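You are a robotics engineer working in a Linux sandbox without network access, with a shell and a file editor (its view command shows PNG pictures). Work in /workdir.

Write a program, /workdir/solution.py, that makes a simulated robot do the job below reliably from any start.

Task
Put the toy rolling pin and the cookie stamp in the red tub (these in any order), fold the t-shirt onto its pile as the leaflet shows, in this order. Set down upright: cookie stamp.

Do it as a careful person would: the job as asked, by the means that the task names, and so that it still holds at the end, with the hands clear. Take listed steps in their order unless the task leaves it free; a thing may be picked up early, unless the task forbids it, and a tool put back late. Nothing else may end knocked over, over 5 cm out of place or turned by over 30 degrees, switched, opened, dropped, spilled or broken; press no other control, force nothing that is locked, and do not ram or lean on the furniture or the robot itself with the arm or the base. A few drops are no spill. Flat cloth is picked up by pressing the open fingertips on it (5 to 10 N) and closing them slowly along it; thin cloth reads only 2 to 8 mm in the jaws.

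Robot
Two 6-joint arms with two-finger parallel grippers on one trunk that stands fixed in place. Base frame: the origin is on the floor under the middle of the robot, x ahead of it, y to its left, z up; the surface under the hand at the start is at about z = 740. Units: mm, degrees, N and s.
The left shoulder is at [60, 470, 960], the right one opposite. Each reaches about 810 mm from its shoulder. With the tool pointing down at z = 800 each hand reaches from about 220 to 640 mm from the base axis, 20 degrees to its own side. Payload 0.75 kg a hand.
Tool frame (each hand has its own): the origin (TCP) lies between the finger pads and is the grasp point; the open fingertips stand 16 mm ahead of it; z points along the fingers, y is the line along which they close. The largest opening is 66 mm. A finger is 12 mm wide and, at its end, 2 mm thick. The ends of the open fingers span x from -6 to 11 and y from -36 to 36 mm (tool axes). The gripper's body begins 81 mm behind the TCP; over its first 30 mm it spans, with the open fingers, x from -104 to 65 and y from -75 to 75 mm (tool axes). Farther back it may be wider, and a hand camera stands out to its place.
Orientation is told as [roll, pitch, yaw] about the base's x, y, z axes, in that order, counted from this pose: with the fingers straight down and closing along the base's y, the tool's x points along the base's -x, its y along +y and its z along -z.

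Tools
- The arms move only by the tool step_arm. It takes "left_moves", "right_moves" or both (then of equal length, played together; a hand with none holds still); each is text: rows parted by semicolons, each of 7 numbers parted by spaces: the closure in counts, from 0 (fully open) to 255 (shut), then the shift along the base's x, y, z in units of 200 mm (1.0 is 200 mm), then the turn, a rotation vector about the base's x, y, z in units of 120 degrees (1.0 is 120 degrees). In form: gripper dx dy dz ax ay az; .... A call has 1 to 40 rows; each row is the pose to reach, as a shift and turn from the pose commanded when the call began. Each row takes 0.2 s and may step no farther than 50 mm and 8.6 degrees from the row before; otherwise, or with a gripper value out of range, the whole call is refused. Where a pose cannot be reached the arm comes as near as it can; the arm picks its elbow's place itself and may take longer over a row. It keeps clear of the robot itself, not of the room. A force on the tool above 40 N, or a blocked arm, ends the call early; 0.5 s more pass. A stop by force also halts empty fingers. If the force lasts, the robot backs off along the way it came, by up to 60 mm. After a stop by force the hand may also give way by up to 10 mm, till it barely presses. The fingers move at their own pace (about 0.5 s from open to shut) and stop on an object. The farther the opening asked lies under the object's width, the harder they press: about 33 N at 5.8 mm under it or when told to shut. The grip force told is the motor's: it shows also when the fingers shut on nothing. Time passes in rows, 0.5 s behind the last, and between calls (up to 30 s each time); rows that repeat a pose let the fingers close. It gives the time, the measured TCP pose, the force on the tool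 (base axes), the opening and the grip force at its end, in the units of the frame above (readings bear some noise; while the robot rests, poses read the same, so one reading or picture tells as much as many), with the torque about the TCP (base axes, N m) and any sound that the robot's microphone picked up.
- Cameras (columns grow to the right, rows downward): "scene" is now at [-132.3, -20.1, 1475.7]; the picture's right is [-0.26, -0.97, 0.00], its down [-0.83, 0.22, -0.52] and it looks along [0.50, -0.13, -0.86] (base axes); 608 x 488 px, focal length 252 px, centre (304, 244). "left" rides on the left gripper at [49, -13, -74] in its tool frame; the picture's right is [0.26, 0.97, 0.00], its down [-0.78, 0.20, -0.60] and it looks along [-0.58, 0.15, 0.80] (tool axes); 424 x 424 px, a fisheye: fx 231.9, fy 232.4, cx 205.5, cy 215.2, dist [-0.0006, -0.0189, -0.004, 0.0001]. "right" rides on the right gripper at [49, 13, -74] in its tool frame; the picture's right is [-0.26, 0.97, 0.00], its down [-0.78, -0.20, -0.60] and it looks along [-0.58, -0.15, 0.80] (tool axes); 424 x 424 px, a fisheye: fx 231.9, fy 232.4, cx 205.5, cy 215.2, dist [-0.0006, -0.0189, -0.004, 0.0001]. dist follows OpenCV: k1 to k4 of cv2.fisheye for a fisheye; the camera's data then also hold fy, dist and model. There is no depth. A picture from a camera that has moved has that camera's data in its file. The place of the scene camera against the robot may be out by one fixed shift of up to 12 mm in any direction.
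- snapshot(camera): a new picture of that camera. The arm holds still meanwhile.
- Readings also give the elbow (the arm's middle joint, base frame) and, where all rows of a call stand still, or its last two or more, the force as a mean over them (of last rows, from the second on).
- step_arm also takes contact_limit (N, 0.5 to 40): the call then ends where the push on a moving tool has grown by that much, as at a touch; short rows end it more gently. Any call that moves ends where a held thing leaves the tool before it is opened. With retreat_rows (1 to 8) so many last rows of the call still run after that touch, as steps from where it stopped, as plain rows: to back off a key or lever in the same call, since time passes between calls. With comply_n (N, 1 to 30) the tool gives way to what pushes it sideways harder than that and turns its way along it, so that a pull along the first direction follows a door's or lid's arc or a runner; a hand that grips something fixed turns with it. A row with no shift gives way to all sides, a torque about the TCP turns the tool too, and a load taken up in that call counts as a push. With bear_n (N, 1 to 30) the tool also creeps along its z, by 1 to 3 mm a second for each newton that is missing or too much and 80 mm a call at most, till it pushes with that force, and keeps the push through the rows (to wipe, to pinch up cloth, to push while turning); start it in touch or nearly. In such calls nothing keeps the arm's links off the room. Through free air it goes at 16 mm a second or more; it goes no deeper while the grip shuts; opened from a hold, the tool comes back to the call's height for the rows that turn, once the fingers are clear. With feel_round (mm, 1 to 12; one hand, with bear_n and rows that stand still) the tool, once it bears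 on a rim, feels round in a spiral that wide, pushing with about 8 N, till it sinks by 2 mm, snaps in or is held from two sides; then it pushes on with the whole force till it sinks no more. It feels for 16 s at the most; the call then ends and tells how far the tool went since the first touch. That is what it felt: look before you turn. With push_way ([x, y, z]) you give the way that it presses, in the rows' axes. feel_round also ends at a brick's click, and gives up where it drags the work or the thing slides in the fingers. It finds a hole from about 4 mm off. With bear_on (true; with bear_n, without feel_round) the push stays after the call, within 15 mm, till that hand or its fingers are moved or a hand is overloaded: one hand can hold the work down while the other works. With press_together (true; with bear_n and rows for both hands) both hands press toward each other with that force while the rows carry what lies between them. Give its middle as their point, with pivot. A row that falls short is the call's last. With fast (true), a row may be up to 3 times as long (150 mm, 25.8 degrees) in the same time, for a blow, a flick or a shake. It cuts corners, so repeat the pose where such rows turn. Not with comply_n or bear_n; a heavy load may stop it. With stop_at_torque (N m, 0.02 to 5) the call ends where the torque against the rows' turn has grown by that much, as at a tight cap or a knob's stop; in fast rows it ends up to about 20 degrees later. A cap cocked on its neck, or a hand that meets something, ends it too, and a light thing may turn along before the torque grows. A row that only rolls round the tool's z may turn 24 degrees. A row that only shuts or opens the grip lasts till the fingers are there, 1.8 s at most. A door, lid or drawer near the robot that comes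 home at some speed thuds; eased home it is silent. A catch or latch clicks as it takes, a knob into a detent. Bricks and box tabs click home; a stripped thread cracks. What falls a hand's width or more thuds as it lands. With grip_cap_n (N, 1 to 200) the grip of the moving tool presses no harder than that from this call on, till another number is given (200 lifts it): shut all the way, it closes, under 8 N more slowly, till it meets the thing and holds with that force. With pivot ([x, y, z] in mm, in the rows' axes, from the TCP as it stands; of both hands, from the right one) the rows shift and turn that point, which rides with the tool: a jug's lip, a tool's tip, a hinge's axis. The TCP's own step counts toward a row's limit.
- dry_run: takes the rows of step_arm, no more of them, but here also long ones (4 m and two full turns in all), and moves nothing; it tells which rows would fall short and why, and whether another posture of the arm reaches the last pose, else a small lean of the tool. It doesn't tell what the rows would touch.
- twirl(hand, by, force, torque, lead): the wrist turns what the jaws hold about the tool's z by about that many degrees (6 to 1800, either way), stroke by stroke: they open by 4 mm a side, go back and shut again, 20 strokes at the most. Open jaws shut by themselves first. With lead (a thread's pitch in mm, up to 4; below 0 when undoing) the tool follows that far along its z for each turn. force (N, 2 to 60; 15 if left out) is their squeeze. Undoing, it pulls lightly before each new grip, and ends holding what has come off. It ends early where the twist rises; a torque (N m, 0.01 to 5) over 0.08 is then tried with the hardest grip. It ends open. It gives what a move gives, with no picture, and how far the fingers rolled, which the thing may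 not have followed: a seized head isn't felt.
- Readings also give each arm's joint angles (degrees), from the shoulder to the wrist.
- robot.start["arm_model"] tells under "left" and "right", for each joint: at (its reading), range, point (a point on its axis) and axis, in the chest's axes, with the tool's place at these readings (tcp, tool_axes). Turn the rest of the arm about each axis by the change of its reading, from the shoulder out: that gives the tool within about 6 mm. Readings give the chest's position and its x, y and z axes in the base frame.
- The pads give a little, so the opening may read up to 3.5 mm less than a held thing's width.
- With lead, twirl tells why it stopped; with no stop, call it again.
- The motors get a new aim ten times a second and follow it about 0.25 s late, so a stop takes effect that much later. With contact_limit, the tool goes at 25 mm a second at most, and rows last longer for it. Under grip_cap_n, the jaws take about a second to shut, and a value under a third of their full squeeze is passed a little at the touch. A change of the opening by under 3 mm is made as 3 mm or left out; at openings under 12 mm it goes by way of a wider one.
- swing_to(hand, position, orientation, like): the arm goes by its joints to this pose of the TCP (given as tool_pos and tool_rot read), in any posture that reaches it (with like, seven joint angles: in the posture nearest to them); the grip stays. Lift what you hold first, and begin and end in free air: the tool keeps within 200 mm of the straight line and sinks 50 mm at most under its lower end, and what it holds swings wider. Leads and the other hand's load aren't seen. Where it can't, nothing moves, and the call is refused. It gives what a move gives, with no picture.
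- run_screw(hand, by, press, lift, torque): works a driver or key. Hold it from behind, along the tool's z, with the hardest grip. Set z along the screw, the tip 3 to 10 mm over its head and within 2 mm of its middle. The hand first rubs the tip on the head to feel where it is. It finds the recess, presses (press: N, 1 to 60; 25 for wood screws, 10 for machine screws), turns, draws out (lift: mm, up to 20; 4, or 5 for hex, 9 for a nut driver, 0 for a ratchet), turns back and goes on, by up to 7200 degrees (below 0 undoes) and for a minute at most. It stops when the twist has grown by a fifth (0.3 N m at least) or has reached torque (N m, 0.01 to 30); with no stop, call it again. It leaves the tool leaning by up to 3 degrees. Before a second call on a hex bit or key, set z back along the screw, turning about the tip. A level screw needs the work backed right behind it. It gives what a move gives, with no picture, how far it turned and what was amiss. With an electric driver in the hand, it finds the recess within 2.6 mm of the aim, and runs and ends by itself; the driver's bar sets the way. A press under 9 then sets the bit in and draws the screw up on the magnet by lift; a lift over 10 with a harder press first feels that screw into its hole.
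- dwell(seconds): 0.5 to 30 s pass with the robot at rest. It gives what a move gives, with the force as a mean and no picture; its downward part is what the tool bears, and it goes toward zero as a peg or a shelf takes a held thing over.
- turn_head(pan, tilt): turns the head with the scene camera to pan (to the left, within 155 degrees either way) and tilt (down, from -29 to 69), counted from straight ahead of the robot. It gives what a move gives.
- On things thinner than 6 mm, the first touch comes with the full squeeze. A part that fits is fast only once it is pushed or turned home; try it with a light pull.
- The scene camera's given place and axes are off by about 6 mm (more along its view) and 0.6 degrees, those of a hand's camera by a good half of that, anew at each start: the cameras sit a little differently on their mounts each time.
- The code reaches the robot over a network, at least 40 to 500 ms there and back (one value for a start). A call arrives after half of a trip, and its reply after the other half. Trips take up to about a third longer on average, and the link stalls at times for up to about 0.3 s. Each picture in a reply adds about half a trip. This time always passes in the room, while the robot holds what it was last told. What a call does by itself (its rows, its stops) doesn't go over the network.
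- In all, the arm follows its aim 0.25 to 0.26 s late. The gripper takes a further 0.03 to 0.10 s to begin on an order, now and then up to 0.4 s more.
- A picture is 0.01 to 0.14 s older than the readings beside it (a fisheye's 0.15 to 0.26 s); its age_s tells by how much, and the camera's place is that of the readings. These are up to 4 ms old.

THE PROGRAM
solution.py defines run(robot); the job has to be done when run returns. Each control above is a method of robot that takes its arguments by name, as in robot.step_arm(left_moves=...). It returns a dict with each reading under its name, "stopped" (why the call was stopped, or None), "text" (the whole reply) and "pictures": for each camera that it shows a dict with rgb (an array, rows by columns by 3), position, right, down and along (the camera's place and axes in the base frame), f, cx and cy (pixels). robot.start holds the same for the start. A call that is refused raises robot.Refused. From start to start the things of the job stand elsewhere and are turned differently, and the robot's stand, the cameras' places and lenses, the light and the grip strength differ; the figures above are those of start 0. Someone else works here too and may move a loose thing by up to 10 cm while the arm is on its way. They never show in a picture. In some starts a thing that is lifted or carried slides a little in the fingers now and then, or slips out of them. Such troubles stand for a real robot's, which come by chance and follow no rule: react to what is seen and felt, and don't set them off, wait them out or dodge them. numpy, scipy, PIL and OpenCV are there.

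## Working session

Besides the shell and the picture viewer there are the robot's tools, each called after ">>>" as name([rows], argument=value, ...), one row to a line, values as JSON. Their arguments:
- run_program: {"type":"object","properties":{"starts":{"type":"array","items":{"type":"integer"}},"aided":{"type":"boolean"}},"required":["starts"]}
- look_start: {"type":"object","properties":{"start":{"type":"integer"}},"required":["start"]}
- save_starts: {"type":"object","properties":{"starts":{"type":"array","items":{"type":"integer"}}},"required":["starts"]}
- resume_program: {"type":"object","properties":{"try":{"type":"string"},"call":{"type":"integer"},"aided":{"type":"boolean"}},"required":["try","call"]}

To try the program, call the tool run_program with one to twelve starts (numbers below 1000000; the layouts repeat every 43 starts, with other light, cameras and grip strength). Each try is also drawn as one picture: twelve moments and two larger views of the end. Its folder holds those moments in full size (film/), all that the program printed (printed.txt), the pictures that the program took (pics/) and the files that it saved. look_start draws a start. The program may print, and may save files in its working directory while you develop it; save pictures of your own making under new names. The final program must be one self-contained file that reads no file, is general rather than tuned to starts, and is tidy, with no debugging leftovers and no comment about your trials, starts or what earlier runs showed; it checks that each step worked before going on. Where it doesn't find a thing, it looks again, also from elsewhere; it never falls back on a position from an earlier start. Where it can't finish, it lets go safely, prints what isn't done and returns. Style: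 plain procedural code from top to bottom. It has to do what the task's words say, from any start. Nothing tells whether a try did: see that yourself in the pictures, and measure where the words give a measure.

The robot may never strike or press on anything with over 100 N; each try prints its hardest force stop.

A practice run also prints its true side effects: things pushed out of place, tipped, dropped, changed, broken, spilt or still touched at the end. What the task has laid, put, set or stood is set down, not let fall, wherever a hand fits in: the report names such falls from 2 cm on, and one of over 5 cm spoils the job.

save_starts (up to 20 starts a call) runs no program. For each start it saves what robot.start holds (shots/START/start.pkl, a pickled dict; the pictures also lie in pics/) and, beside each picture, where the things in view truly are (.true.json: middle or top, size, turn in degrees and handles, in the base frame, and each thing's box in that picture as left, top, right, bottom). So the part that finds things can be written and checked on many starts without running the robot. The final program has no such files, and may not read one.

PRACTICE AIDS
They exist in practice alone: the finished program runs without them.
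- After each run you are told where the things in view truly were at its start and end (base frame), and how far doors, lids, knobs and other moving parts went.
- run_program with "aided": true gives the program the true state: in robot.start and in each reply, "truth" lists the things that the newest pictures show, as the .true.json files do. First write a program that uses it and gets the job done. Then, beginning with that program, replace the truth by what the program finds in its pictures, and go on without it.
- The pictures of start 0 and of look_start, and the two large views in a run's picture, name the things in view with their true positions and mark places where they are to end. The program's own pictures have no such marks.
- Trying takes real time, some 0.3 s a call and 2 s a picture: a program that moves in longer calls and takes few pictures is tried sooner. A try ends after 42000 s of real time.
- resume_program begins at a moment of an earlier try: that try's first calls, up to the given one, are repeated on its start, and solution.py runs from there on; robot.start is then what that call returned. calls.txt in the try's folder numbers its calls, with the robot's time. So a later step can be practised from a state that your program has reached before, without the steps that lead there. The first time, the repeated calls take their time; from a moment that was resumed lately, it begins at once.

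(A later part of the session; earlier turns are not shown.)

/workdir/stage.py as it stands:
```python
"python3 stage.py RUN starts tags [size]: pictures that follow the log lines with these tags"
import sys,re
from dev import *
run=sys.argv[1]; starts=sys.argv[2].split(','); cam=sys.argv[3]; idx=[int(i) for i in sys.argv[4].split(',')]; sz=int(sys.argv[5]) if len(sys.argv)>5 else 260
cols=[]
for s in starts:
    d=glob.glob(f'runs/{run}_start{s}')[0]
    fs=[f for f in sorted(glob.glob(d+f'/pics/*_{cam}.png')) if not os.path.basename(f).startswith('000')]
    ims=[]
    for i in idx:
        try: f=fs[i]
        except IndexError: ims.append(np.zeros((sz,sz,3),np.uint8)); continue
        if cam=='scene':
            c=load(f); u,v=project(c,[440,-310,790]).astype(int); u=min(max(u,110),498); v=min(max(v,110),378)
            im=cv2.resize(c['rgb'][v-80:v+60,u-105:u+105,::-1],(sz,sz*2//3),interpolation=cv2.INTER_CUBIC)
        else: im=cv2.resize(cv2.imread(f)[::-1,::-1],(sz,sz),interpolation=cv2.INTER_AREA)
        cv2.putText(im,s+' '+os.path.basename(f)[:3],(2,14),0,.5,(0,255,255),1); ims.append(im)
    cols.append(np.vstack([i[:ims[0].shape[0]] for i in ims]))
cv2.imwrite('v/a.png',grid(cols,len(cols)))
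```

```bash
cd /workdir && python3 stage.py 010 0,3,9,16,21,15 right 0,1,2,3,4,5,6,7,8,9,10,11,12 200 && ls runs/010_start0/pics | grep png | tr '\n' ' '; cat runs/010_start0/log.txt | cut -c1-220
```

```text
000_left.png 000_right.png 000_scene.png 002_scene.png 020_left.png 027_scene.png 041_right.png 043_scene.png 047_right.png 048_left.png 052_right.png 057_right.png 060_scene.png 064_right.png 068_scene.png 073_right.png 075_scene.png 078_right.png 083_scene.png 085_right.png 089_right.png 090_scene.png 093_right.png 102_right.png 103_scene.png 106_right.png 109_scene.png /workdir/runs/010_start0
#1   2.2 [2] park r cmd [300,-560,980,0,0,0] err [-2,0,3] F [5,-1,2] w 65.9 g 0 q [-21,-18,0,121,1,78,-22] 
   truth  {corners:[[287,-107,742],[314,-407,743],[626,-460,743],[586,-1,743]],top_z:748,own_corners:[[287,-107,742],[314,-407,743],[626,-460,743],[586,-1,743]],lies_open:1,neck:[684,-224,742]}
#3   4.8 [5]  l cmd [446,-34,772,-53,7,-10] err [-2,3,1] F [-8,11,1] w 57.0 g 0 q [52,63,0,39,1,67,-1] 
#4   5.7 [6] settle l cmd [448,-37,771,-53,8,-10] err [-1,2,0] F [-1,0,2] w 57.0 g 0 q [52,63,0,38,1,66,-1] 
#5   7.4 [8] grip l cmd [448,-37,771,-53,8,-10] err [-1,1,-2] F [5,-7,8] w 27.5 g 33 q [52,63,0,39,1,65,-1] 
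#6   9.9 [13]  l cmd [438,125,786,-42,9,-8] err [-1,0,7] F [1,-2,2] w 27.5 g 33 q [42,34,0,90,2,43,-2] 
#7  10.7 [14] settle l cmd [439,125,779,-42,9,-8] err [-3,1,5] F [-2,1,2] w 27.5 g 33 q [42,35,0,90,2,42,-2] 
#8  11.9 [16]  l cmd [439,125,765,-42,9,-8] err [-1,0,8] F [-1,0,4] w 27.5 g 33 q [42,37,0,90,2,41,-2] 
#9  14.6 [19]  l cmd [439,125,855,-42,9,-8] err [-6,5,-18] F [0,0,-3] w 41.6 g 0 q [42,30,0,87,1,53,-1] 
#10  16.6 [21]  l cmd [337,117,753,-70,5,-14] err [0,-2,8] F [1,-1,2] w 55.4 g 0 q [49,29,0,109,14,29,-33] 
#11  17.4 [21] settle l cmd [337,119,737,-70,5,-14] err [-1,-3,8] F [1,-2,3] w 55.4 g 0 q [49,31,0,109,15,26,-35] 
#12  18.7 [23] grip l cmd [337,119,737,-70,5,-14] err [0,-2,7] F [0,0,7] w 30.1 g 33 q [49,32,0,110,15,26,-34] 
#13  22.4 [29]  l cmd [519,100,795,9,15,2] err [-1,0,4] F [1,-2,1] w 30.1 g 33 q [43,50,0,60,-13,61,57] 
#14  23.2 [31] settle l cmd [520,100,791,9,15,2] err [-3,1,1] F [-5,4,0] w 30.1 g 33 q [43,50,0,60,-13,61,57] 
#15  24.9 [33]  l cmd [520,100,743,9,15,2] err [-1,0,5] F [2,-1,2] w 30.1 g 33 q [43,55,0,60,-14,56,59] 
#16  26.7 [36]  l cmd [520,100,863,9,15,2] err [-5,5,-27] F [-1,1,-3] w 38.1 g 0 q [43,48,0,55,-13,70,55] 
#18  29.5 [40] over l cmd [315,-173,757,-46,25,-26] err [-2,3,0] F [-3,10,2] w 41.0 g 0 q [73,63,0,48,-24,39,41] 
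#19  31.2 [78] down l cmd [316,-176,739,-46,25,-26] err [0,-2,10] F [-3,11,8] w 38.1 g 0 q [73,66,0,46,-24,38,41] 
#20  34.0 [145] pinch l cmd [316,-176,740,-46,25,-26] err [1,-3,9] F [0,-2,7] w 2.9 g 24 q [73,65,0,46,-25,36,42] 
#21  35.1 [174] pull l cmd [302,-175,764,-46,25,-26] err [4,5,-15] F [5,-13,0] w 2.9 g 24 q [74,64,0,49,-25,38,43] 
   truth  {corners:[[273,-116,746],[304,-394,742],[619,-454,743],[558,-1,742]],top_z:761,own_corners:[[273,-116,746],[304,-394,742],[619,-454,743],[558,-1,742]],lies_open:1,neck:[668,-216,742]}
#23  38.9 [265] over r cmd [609,-137,754,13,15,3] err [-3,-1,6] F [3,2,3] w 41.6 g 0 q [33,63,0,41,-5,62,22] 
#24  40.6 [304] down r cmd [611,-136,736,13,15,4] err [0,-1,7] F [8,7,12] w 38.7 g 0 q [33,64,0,42,-6,57,23] 
#25  48.2 [463] pinch r cmd [611,-136,743,13,15,4] err [-1,-1,0] F [-6,-4,6] w 3.2 g 14 q [33,65,0,42,-6,58,22] 
D 309.1727105834173
#26  54.8 [579] lift l cmd [644,-20,1082,-140,54,-45] err [-3,-3,-7] F [-11,9,-3] w 2.6 g 23 q [40,50,0,29,1,34,-101] 
#26  54.8 [579] lift r cmd [650,-329,1082,-82,28,7] err [-1,4,-1] F [-8,0,-3] w 3.2 g 13 q [14,35,0,36,-1,81,96] 
#27  59.5 [661] lay l cmd [312,-26,756,-140,20,0] err [-2,0,4] F [1,-5,2] w 2.6 g 22 q [70,50,0,68,-21,58,-60] 
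#27  59.5 [661] lay r cmd [318,-335,756,-82,10,0] err [3,1,9] F [3,2,3] w 3.2 g 13 q [32,12,0,140,-19,20,132] 
#28  62.5 [700] let go l cmd [270,19,866,-140,20,0] err [-1,3,-13] F [2,-9,-3] w 25.6 g 0 q [73,32,0,83,-20,64,-59] 
#28  62.5 [700] let go r cmd [254,-358,866,-82,10,0] err [0,-2,3] F [6,3,-2] w 26.2 g 0 q [36,-20,0,147,-10,46,125] 
#29  66.2 [703] park l cmd [300,330,980,-30,0,0] err [2,-3,0] F [6,-3,1] w 25.6 g 0 q [30,-13,0,116,1,77,-1] 
#30  70.0 [706] view r cmd [315,-256,930,40,0,0] err [-3,-5,3] F [-5,-5,-2] w 65.9 g 0 q [39,-2,0,114,1,68,-1] 
#32  72.2 [709] park r cmd [300,-560,980,0,0,0] err [-3,5,2] F [-5,2,-3] w 65.9 g 0 q [-21,-19,0,121,1,78,-21] 
   truth first {corners:[[297,0,755],[322,-383,754],[595,-306,741],[531,-3,752]],top_z:768,own_corners:[[343,12,753],[526,-3,742],[595,-306,741],[439,-266,747]],lies_open:0.76,neck:[370,-374,742]}
axis -91.77121712854458
#34  77.0 [720] over r cmd [566,-300,752,116,0,0] err [-2,-1,1] F [-3,-1,3] w 34.9 g 0 q [18,50,0,67,1,64,-98] 
#34  77.0 [720] over l cmd [503,-22,755,-76,6,-24] err [-1,2,1] F [1,-2,2] w 34.6 g 0 q [43,64,0,42,18,54,-41] 
#35  78.2 [738] down r cmd [567,-299,734,116,0,0] err [-3,-2,8] F [-10,-3,9] w 35.2 g 1 q [18,52,0,67,1,63,-98] 
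#35  78.2 [738] down l cmd [504,-24,737,-76,6,-24] err [0,2,10] F [-10,10,9] w 34.6 g 0 q [43,66,0,41,18,53,-42] 
#38  86.6 [958] pinch r cmd [567,-299,738,116,0,0] err [-2,-1,4] F [-7,-3,5] w 3.5 g 33 q [18,52,0,66,1,63,-98] 
#38  86.6 [958] pinch l cmd [504,-24,741,-76,6,-24] err [1,0,6] F [-3,2,7] w 2.2 g 10 q [43,66,0,40,18,54,-41] 
d {'right': np.float64(96.69112246577347), 'left': np.float64(34.00000000000006)}
#39  90.5 [1026] fold2 r cmd [372,-294,764,60,25,-1] err [2,-1,6] F [2,0,2] w 3.2 g 33 q [38,17,0,135,-62,17,36] 
#39  90.5 [1026] fold2 l cmd [435,-20,756,-76,25,-1] err [-1,4,-9] F [5,-6,0] w 2.2 g 10 q [59,59,0,54,-23,56,-7] 
#41  93.2 [1063] let go l cmd [385,20,866,-76,25,-1] err [0,3,-19] F [5,-9,-3] w 26.2 g 0 q [62,38,0,75,-24,59,-5] 
#41  93.2 [1063] let go r cmd [309,-318,874,60,25,-1] err [1,-1,0] F [6,4,-2] w 26.2 g 0 q [43,-12,0,143,-29,36,5] 
#42  95.5 [1065] park l cmd [300,330,980,-30,0,0] err [6,-3,2] F [4,-3,1] w 26.2 g 0 q [30,-12,0,115,1,77,-1] 
#43  96.9 [1066] view r cmd [315,-256,930,40,0,0] err [-4,-3,2] F [-5,-4,-1] w 65.9 g 0 q [40,-2,0,114,1,67,-1] 
#45  99.3 [1068] park r cmd [300,-560,980,0,0,0] err [-3,3,2] F [-5,2,-3] w 65.9 g 0 q [-21,-19,0,121,1,78,-21] 
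   truth second {corners:[[283,0,751],[341,-386,752],[462,-366,749],[449,-2,752]],top_z:771,own_corners:[[324,11,751],[447,-6,742],[372,-320,755],[448,-257,748]],lies_open:0.49,neck:[390,-372,742]}
#47 103.1 [1075] over r cmd [368,-25,753,4,0,0] err [-2,-2,6] F [0,0,4] w 41.9 g 0 q [56,50,0,66,0,63,52] 
#48 104.8 [1096] down r cmd [369,-24,735,4,0,0] err [-3,-3,6] F [-7,-9,8] w 39.0 g 0 q [56,52,0,66,0,62,52] 
#50 108.4 [1157] pinch r cmd [369,-24,737,4,0,0] err [-1,-2,4] F [-4,-8,6] w 3.2 g 33 q [55,52,0,66,0,61,52] 
#51 111.3 [1202] hem r cmd [377,-175,890,4,0,0] err [-2,2,-9] F [6,7,-2] w 3.2 g 33 q [43,21,0,93,0,67,40] 
   truth  {corners:[[301,-134,885],[337,-377,751],[459,-359,749],[433,-119,800]],top_z:899,own_corners:[[348,-142,880],[355,-119,786],[368,-311,755],[447,-250,748]],lies_open:0.33,neck:[387,-364,742]}
#53 114.3 [1254] hem r cmd [387,-324,772,4,-2,35] err [2,0,8] F [1,1,2] w 3.2 g 34 q [4,24,0,124,54,45,-44] 
#54 117.0 [1279] let go r cmd [343,-364,882,4,-2,35] err [2,1,-1] F [6,1,-2] w 26.2 g 0 q [-4,2,0,130,41,61,-32] 
#55 118.8 [1281] view r cmd [281,-336,930,31,0,0] err [-4,-3,-4] F [0,0,-5] w 65.9 g 0 q [30,-14,0,128,1,67,-1] 
#57 120.6 [1283] park r cmd [300,-560,980,0,0,0] err [-4,2,5] F [-6,2,-3] w 65.9 g 0 q [-21,-19,0,121,1,78,-22] 
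   truth hem {corners:[[306,-193,763],[329,-380,763],[459,-359,749],[461,-181,764]],top_z:799,own_corners:[[350,-381,742],[368,-223,772],[365,-312,751],[447,-252,748]],lies_open:0.25,neck:[387,-364,742]}
ext -176.856746418186
#59 123.6 [1293] over r cmd [384,-201,755,4,0,0] err [-3,-5,5] F [-4,-3,2] w 58.9 g 0 q [39,30,0,105,0,45,36] 
#60 124.8 [1317] down r cmd [387,-198,737,4,0,0] err [-2,-3,12] F [-8,-7,16] w 59.2 g 1 q [40,32,0,104,0,43,36] 
#62 133.2 [1500] pinch r cmd [387,-198,744,4,0,0] err [-1,-2,3] F [0,0,4] w 6.1 g 12 q [40,33,0,103,0,43,36] 
#63 135.9 [1554] up r cmd [390,-281,975,4,0,0] err [-4,1,-11] F [0,0,-5] w 4.5 g 33 q [30,6,0,97,0,78,27] 
#64 138.6 [1603] carry r cmd [543,-541,988,-74,0,0] err [-3,3,-1] F [-12,2,-4] w 4.2 g 33 q [-8,26,0,64,0,90,65] 
   truth  {corners:[[481,-493,838],[535,-613,945],[597,-586,958],[558,-464,959]],top_z:1003,own_corners:[[509,-473,808],[536,-524,990],[543,-516,861],[566,-580,907]],lies_open:0.11,neck:[592,-532,808]}
#66 142.2 [1681] lay r cmd [354,-595,793,-74,12,3] err [-2,3,3] F [5,-2,-2] w 4.2 g 34 q [-28,9,0,135,16,29,32] 
#68 145.9 [1750] let go r cmd [354,-595,923,-74,0,0] err [-5,0,-6] F [-1,-1,-6] w 30.1 g 0 q [-24,-2,0,118,0,65,50] 
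#69 148.1 [1751] view r cmd [319,-545,930,-16,0,0] err [2,-1,0] F [7,-2,0] w 65.9 g 0 q [-17,-11,0,125,1,67,0] 
   truth end {corners:[[328,-523,799],[397,-676,808],[554,-587,783],[474,-463,779]],top_z:831,own_corners:[[467,-473,778],[340,-582,791],[469,-535,787],[441,-631,803]],lies_open:0.27,neck:[526,-533,788]}
   z [421.0, -573.0, 797.0] pile [ 425. -575.  781.] 16.0
#72 151.1 [1755] side r cmd [425,-365,900,-90,0,-25] err [-4,-3,3] F [-7,-5,-1] w 65.9 g 0 q [28,16,0,100,-23,78,126] 
#73 152.3 [1756]  r cmd [425,-385,800,-90,0,-25] err [1,2,9] F [1,2,2] w 65.9 g 0 q [26,26,0,106,-26,62,131] 
#75 153.7 [1758]  r cmd [425,-385,930,-90,0,-25] err [-2,-1,-13] F [-2,0,-4] w 65.9 g 0 q [26,16,0,99,-24,80,123] 
#76 157.6 [1761]  r cmd [378,-635,830,16,0,0] err [0,0,10] F [2,0,4] w 49.9 g 0 q [-28,12,0,116,1,52,-45] 
#77 160.4 [1803] pat r cmd [378,-635,880,16,0,0] err [-6,4,-10] F [0,1,-5] w 49.9 g 0 q [-28,9,0,113,1,60,-45] 
#78 161.8 [1804]  r cmd [353,-549,830,16,0,0] err [1,0,9] F [1,0,3] w 49.9 g 0 q [-16,4,0,128,1,48,-32] 
#79 164.7 [1837] pat r cmd [353,-549,880,16,0,0] err [-5,2,-6] F [0,1,-6] w 49.9 g 0 q [-16,0,0,125,1,58,-33] 
#80 166.1 [1838] view r cmd [319,-545,930,-16,0,0] err [1,1,0] F [6,-2,-1] w 65.6 g 0 q [-16,-12,0,125,1,67,-1] 
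   truth end pat {corners:[[321,-530,792],[383,-671,791],[553,-588,786],[474,-463,779]],top_z:824,own_corners:[[467,-473,778],[338,-583,788],[469,-535,787],[440,-633,802]],lies_open:0.27,neck:[525,-533,788]}
   z [420.0, -573.0, 796.0] pile [ 425. -575.  781.] 16.0
#83 169.1 [1842] side r cmd [425,-365,900,-90,0,-25] err [-4,-4,3] F [-7,-5,-1] w 65.6 g 0 q [28,16,0,100,-23,78,126] 
#84 170.3 [1843]  r cmd [425,-385,800,-90,0,-25] err [-1,0,9] F [1,1,2] w 65.6 g 0 q [26,25,0,107,-27,62,132] 
#86 171.7 [1845]  r cmd [425,-385,930,-90,0,-25] err [-2,-3,-9] F [-1,-1,-3] w 65.6 g 0 q [26,15,0,99,-24,81,122] 
#87 174.8 [1848] park r cmd [300,-560,980,0,0,0] err [1,1,0] F [4,-1,-2] w 65.6 g 0 q [-21,-17,0,120,1,78,-21] 
   truth end {corners:[[321,-530,792],[383,-671,791],[553,-588,786],[474,-463,779]],top_z:824,own_corners:[[467,-473,778],[338,-583,788],[469,-535,787],[440,-633,802]],lies_open:0.27,neck:[525,-533,788]}
```

View /workdir/runs/010_start0/film.png

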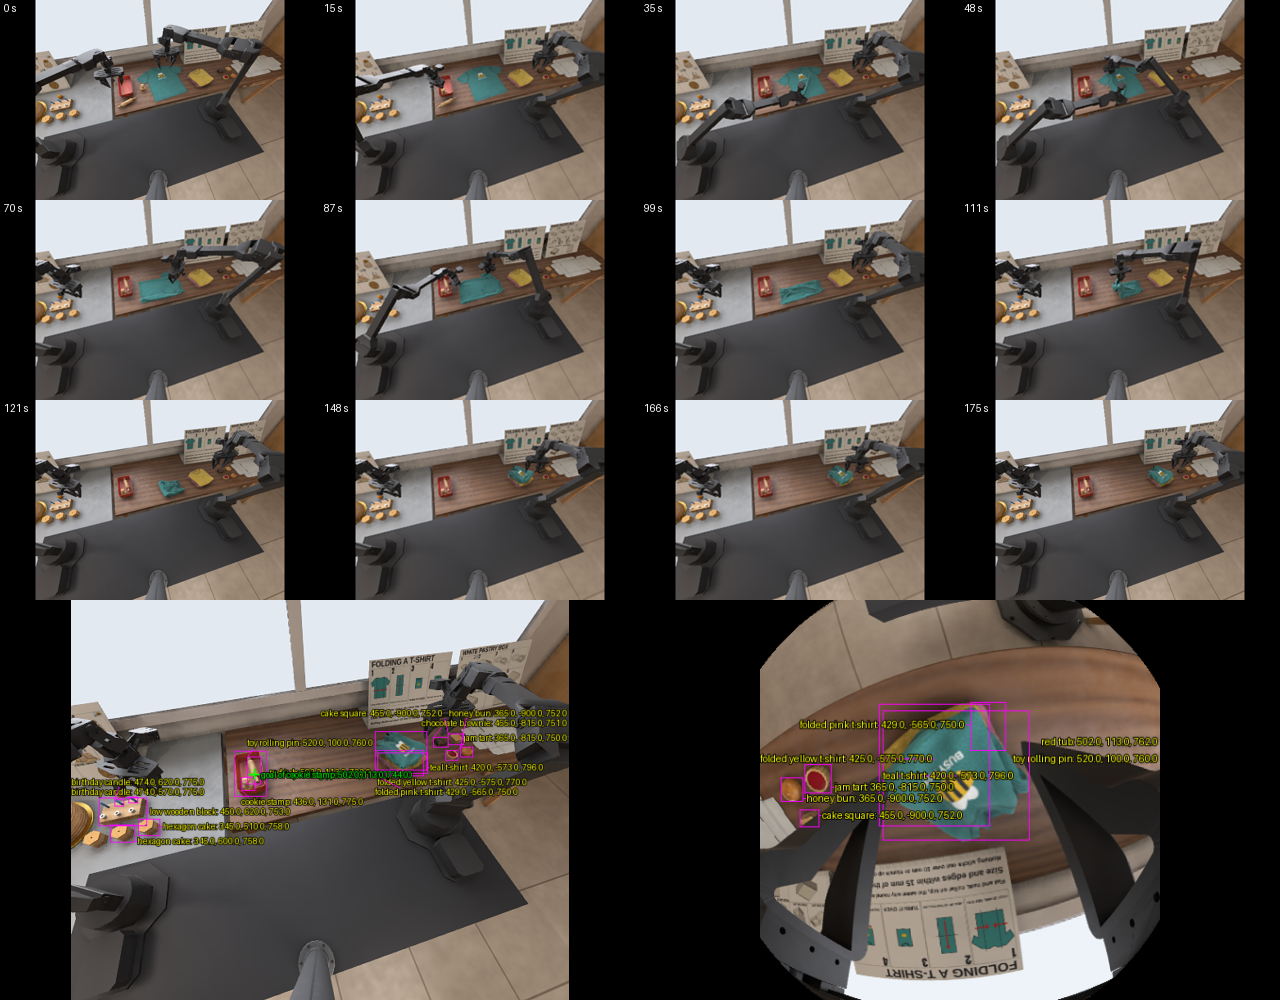

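```bash
cd /workdir && python3 stage.py 010 0,3,9,16,21,15 right 0,3,5,8,9 300
```

```text
(no output)
```

View /workdir/v/a.png

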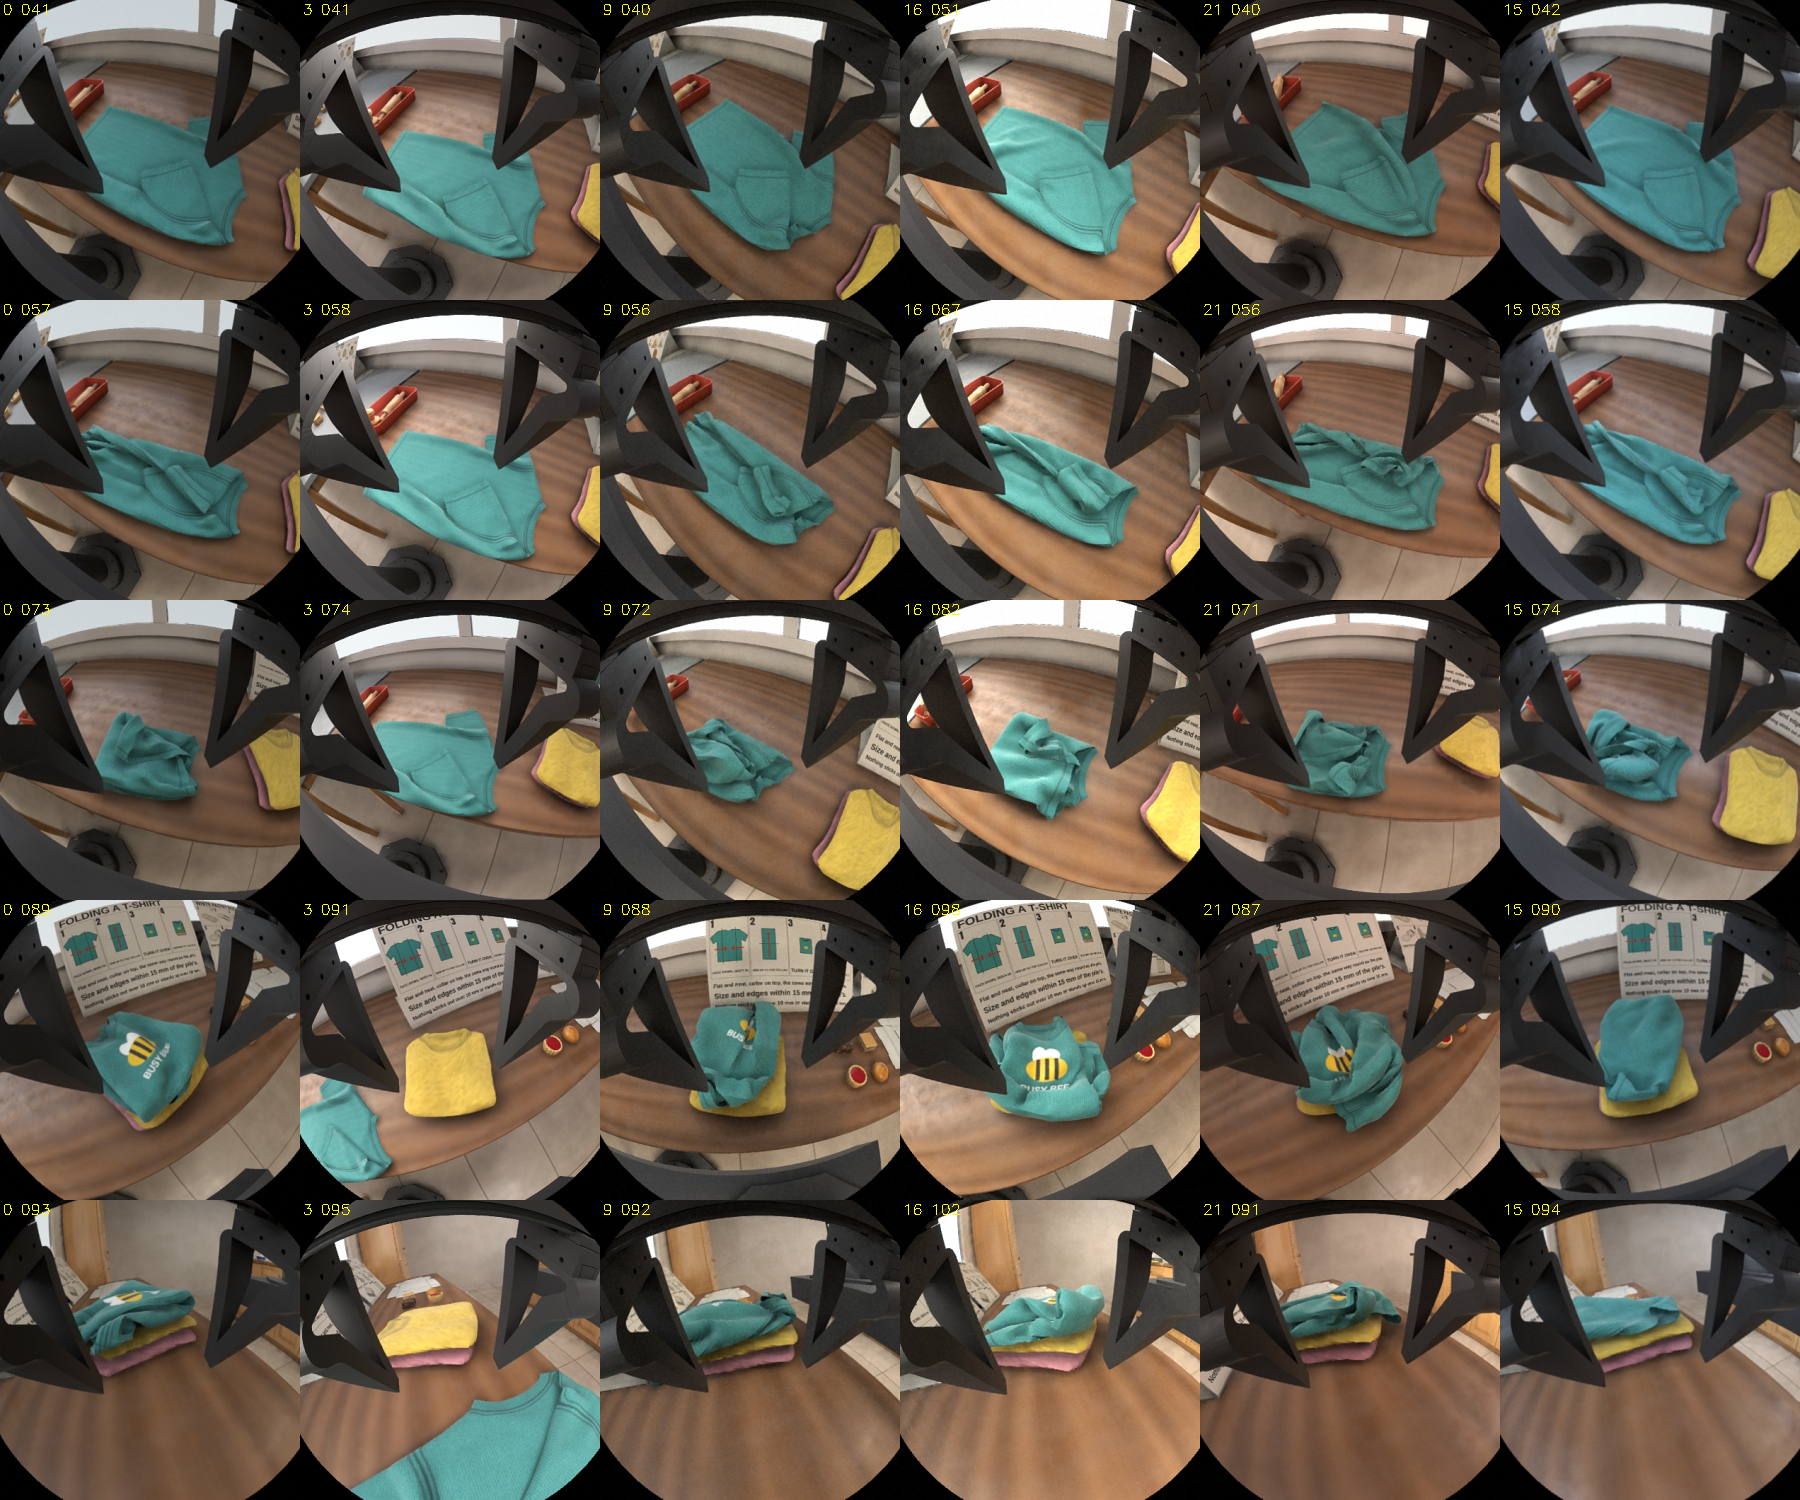

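```bash
cd /workdir && grep -E "down|pinch|over|short|wrist|>" runs/010_start3/log.txt | cut -c1-200; echo; sed -n 38,48p runs/010_start0/calls.txt | cut -c1-150; grep -A3 dry runs/010_start16/log.txt | cut -c1-330; for s in 9 21 15 16; do echo $s; grep -E "pinch|short|wrist|truth first|^D" runs/010_start$s/log.txt | cut -c1-230; done
```

```text
#18  33.3 [46] over l cmd [365,-123,757,-22,32,-13] err [-1,7,0] F [-4,10,2] w 40.9 g 0 q [70,63,0,49,-34,49,66] 
#19  35.2 [75] down l cmd [365,-128,739,-22,33,-14] err [1,2,8] F [0,1,6] w 40.9 g 1 q [71,65,0,47,-36,47,68] 
#20  38.2 [145] pinch l cmd [365,-128,737,-22,33,-14] err [1,1,9] F [-2,11,7] w 3.9 g 20 q [71,65,0,47,-36,47,69] 
     > left hand out of reach, approached as far as the arm can: row 5 (row 5: the arm would meet the robot's body; short by 11.0 mm and 0.0 degrees)
#23  44.2 [277] over r cmd [588,-60,755,17,24,7] err [-4,-4,-4] F [-11,-10,2] w 40.0 g 0 q [41,64,0,44,-12,50,29] 
#24  45.5 [307] down r cmd [590,-57,737,17,24,7] err [-1,-3,7] F [-11,-10,8] w 40.0 g 0 q [41,65,0,42,-12,50,29] 
#25  52.8 [457] pinch r cmd [590,-57,740,17,24,7] err [1,-2,3] F [2,0,8] w 3.2 g 12 q [41,66,0,42,-12,48,29] 
     > left hand out of reach, approached as far as the arm can: row 20 (row 20: the arm is stretched; short by 27.0 mm and 6.0 degrees)
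#34  81.3 [713] over r cmd [572,-246,752,106,0,0] err [-5,-7,28] F [4,1,3] w 36.1 g 0 q [22,54,0,55,3,74,-84] 
#34  81.3 [713] over l cmd [471,27,753,-84,1,-5] err [-4,9,26] F [3,-2,2] w 36.3 g 0 q [45,57,0,48,5,69,-41] 
#35  82.6 [714] down r cmd [575,-242,734,106,0,0] err [-10,-8,22] F [-11,-4,2] w 36.1 g 0 q [23,57,0,54,3,73,-84] 
#35  82.6 [714] down l cmd [474,20,735,-84,2,-6] err [-4,10,26] F [2,-2,2] w 36.3 g 0 q [45,59,0,48,6,66,-41] 
#38  91.1 [812] pinch r cmd [575,-242,728,106,0,0] err [-8,-7,18] F [-4,-2,0] w 0.0 g 26 q [23,58,0,52,2,73,-84] 
#38  91.1 [812] pinch l cmd [474,20,729,-84,2,-6] err [-7,10,17] F [-4,3,1] w 0.0 g 0 q [45,60,0,48,6,65,-41] 
#47 110.5 [848] over r cmd [396,14,753,-2,0,0] err [-4,-8,25] F [-2,-2,2] w 38.9 g 0 q [55,57,0,49,0,72,58] 
#48 111.8 [849] down r cmd [398,19,735,-2,1,1] err [-4,-10,22] F [-7,-10,1] w 38.9 g 0 q [55,59,0,48,-1,70,58] 
#50 114.9 [867] pinch r cmd [398,19,727,-2,1,2] err [-3,-8,17] F [-1,0,1] w 0.0 g 26 q [55,59,0,51,-1,66,58] 
#59 132.5 [893] over r cmd [396,32,756,-2,7,0] err [-1,-7,26] F [2,2,3] w 48.1 g 0 q [58,57,0,48,-7,69,63] 
#60 133.9 [894] down r cmd [397,37,738,-2,8,1] err [-4,-10,21] F [-7,-11,2] w 48.1 g 0 q [58,59,0,48,-7,67,63] 
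#62 137.3 [906] pinch r cmd [397,37,731,-2,8,1] err [-3,-8,17] F [-1,-2,0] w 0.0 g 26 q [59,59,0,50,-8,63,64] 
     ! wrist lay right [-11, 20, -7, 7, 104, 457] [712, -597, 1112, -108, 72, -15, 0]
     > right hand out of reach, approached as far as the arm can: row 8 (row 8: joint 6 at its end (1 is at the shoulder); short by 12.0 mm and 1.0 degrees)
     ! wrist let go right [-10, 15, -75, 5, 172, 425] [679, -594, 1090, -111, 71, -18, 30]
     > right hand out of reach, approached as far as the arm can: row 3 (row 3: joint 6 at its end (1 is at the shoulder); short by 6.0 mm and 5.0 degrees)
     ! wrist view right [-9, 12, -38, 7, 130, 409] [658, -587, 1080, -104, 66, -17, 32]

38 86.6 s step_arm
39 90.5 s step_arm
40 90.6 s snapshot
41 93.2 s step_arm
42 95.5 s step_arm
43 96.9 s step_arm
44 97.2 s snapshot
45 99.3 s step_arm
46 99.4 s snapshot
47 103.1 s step_arm
48 104.8 s step_arm
dry 0 every row is in reach
#4   6.8 [7]  l cmd [330,0,790,-45,0,0] err [-2,2,-1] F [-2,4,0] w 40.0 g 0 q [60,48,0,65,0,68,15] 
dry -45 left hand would fall short: row 18 (row 18: the arm would meet the robot's body; short by 6.0 mm and 0.0 degrees; no clear posture reaches the last pose from here; it does with the tool turned by [-11.0, 11.0, 0.0] degrees about the base axes)
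#5   8.8 [9]  l cmd [330,0,790,-90,0,0] err [-2,3,1] F [-2,5,0] w 40.0 g 0 q [60,48,0,64,1,69,-31] 
dry -90 every row is in reach
#6  11.7 [12]  l cmd [330,0,790,-170,0,0] err [-2,4,1] F [-5,9,1] w 40.0 g 0 q [60,49,0,62,0,71,-110] 
dry 180 every row is in reach
#7  16.2 [17] park l cmd [300,330,980,-30,0,0] err [2,-2,0] F [5,-4,0] w 40.0 g 0 q [30,-13,0,116,1,77,-1] 
#8  19.4 [19]  l cmd [383,33,772,-54,7,-10] err [-1,2,4] F [1,-2,3] w 57.0 g 0 q [53,41,0,81,1,46,-1] 
#9  20.3 [20] settle l cmd [384,31,768,-54,7,-10] err [-2,5,2] F [-3,4,3] w 57.0 g 0 q [53,42,0,81,1,46,-1] 
9
#20  36.7 [158] pinch l cmd [265,-26,733,5,0,0] err [0,0,8] F [0,2,8] w 3.1 g 23 q [68,51,0,68,-1,60,73] 
#25  46.6 [374] pinch r cmd [577,14,738,35,30,21] err [-1,-3,9] F [-10,-9,7] w 2.7 g 23 q [44,65,0,47,-9,31,16] 
D 314.1098856835792
   truth first {corners:[[301,160,749],[323,-201,743],[589,-161,742],[542,138,753]],top_z:776,own_corners:[[352,162,748],[539,138,742],[589,-161,742],[440,-128,747]],lies_open:0.74,neck:[369,-217,752]}
#38  83.5 [852] pinch r cmd [564,-151,733,95,1,2] err [-2,0,10] F [-13,-7,6] w 2.3 g 17 q [32,67,0,36,2,76,-64] 
#38  83.5 [852] pinch l cmd [516,119,735,-95,0,0] err [2,0,6] F [11,-9,9] w 2.3 g 16 q [37,61,0,48,1,71,-58] 
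#50 110.5 [1120] pinch r cmd [383,133,734,29,31,18] err [0,-1,11] F [-3,-12,7] w 2.3 g 6 q [68,65,0,48,-32,40,58] 
#62 137.8 [1442] pinch r cmd [391,5,741,2,0,0] err [-1,-2,6] F [-6,-10,4] w 8.6 g 11 q [55,60,0,49,0,70,53] 
21
#20  36.4 [140] pinch l cmd [367,-177,743,-65,17,-36] err [1,0,3] F [5,-9,4] w 1.7 g 33 q [64,67,0,46,3,27,-3] 
#25  47.1 [338] pinch r cmd [588,-105,739,19,14,5] err [1,-2,4] F [7,4,8] w 2.7 g 33 q [36,65,0,42,-4,58,19] 
D 306.45308364884164
   truth first {corners:[[329,9,765],[346,-389,745],[618,-295,749],[594,-55,756]],top_z:777,own_corners:[[349,1,744],[568,-46,742],[614,-293,741],[456,-261,762]],lies_open:0.76,neck:[399,-382,742]}
#38  81.7 [664] pinch r cmd [587,-285,739,96,0,0] err [-1,-1,3] F [-1,-1,9] w 2.1 g 26 q [19,57,0,56,1,68,-77] 
#38  81.7 [664] pinch l cmd [547,-68,735,-48,32,-35] err [2,-1,12] F [-7,7,8] w 2.3 g 25 q [47,66,0,50,5,15,-5] 
#50 108.8 [1008] pinch r cmd [412,-33,740,0,0,0] err [-1,-1,3] F [-2,-3,5] w 4.0 g 12 q [51,56,0,57,0,66,51] 
#62 130.3 [1266] pinch r cmd [414,-203,744,0,0,0] err [-1,-2,4] F [3,0,6] w 7.1 g 33 q [37,35,0,98,0,46,37] 
15
#20  40.0 [162] pinch l cmd [316,-76,742,5,9,0] err [1,-1,6] F [6,-16,8] w 3.4 g 33 q [68,64,0,41,-10,70,76] 
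#25  54.9 [541] pinch r cmd [590,-20,743,16,35,11] err [0,1,5] F [0,2,6] w 3.8 g 12 q [45,66,0,47,-28,37,47] 
D 317.67635895701545
   truth first {corners:[[292,92,757],[332,-296,753],[596,-196,741],[514,93,742]],top_z:765,own_corners:[[345,96,756],[502,92,742],[596,-196,741],[440,-189,748]],lies_open:0.75,neck:[381,-283,742]}
#38  93.3 [1012] pinch r cmd [567,-192,735,103,0,0] err [0,-1,7] F [-5,-3,5] w 3.1 g 14 q [28,63,0,44,1,74,-75] 
#38  93.3 [1012] pinch l cmd [482,69,739,-87,0,0] err [0,1,5] F [0,2,6] w 3.1 g 33 q [43,63,0,43,1,74,-44] 
#50 125.9 [1367] pinch r cmd [371,62,737,5,11,2] err [1,2,9] F [-1,-1,10] w 2.9 g 27 q [63,65,0,41,-10,67,62] 
#62 151.8 [1666] pinch r cmd [398,-78,744,5,0,0] err [1,-1,6] F [0,-1,6] w 4.0 g 5 q [49,46,0,75,0,57,45] 
16
dry -45 left hand would fall short: row 18 (row 18: the arm would meet the robot's body; short by 6.0 mm and 0.0 degrees; no clear posture reaches the last pose from here; it does with the tool turned by [-11.0, 11.0, 0.0] degrees
#25  56.3 [252] pinch l cmd [287,-124,742,-45,10,-10] err [1,-2,6] F [3,-11,9] w 3.4 g 13 q [71,64,0,42,-6,60,28] 
#30  65.1 [472] pinch r cmd [566,-88,735,13,13,3] err [0,0,9] F [-11,-7,7] w 3.9 g 9 q [39,65,0,41,-6,62,28] 
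D 283.31103430587393
   truth first {corners:[[309,46,756],[312,-322,746],[610,-238,743],[504,56,747]],top_z:775,own_corners:[[347,52,765],[494,54,742],[602,-246,745],[440,-229,748]],lies_open:0.74,neck:[379,-324,742]}
#43  98.4 [852] pinch r cmd [574,-242,738,123,0,0] err [-1,-1,4] F [-1,0,6] w 2.7 g 24 q [24,58,0,53,0,70,-100] 
#43  98.4 [852] pinch l cmd [476,29,740,-85,1,-5] err [0,0,5] F [-4,3,9] w 3.3 g 22 q [45,66,0,37,4,73,-40] 
#55 125.5 [1153] pinch r cmd [363,19,739,7,0,0] err [1,0,6] F [1,0,7] w 4.0 g 34 q [58,59,0,50,0,69,52] 
#67 150.4 [1523] pinch r cmd [383,-153,744,7,0,0] err [-1,-2,3] F [-1,-2,6] w 7.0 g 18 q [44,37,0,96,0,47,38] 
```

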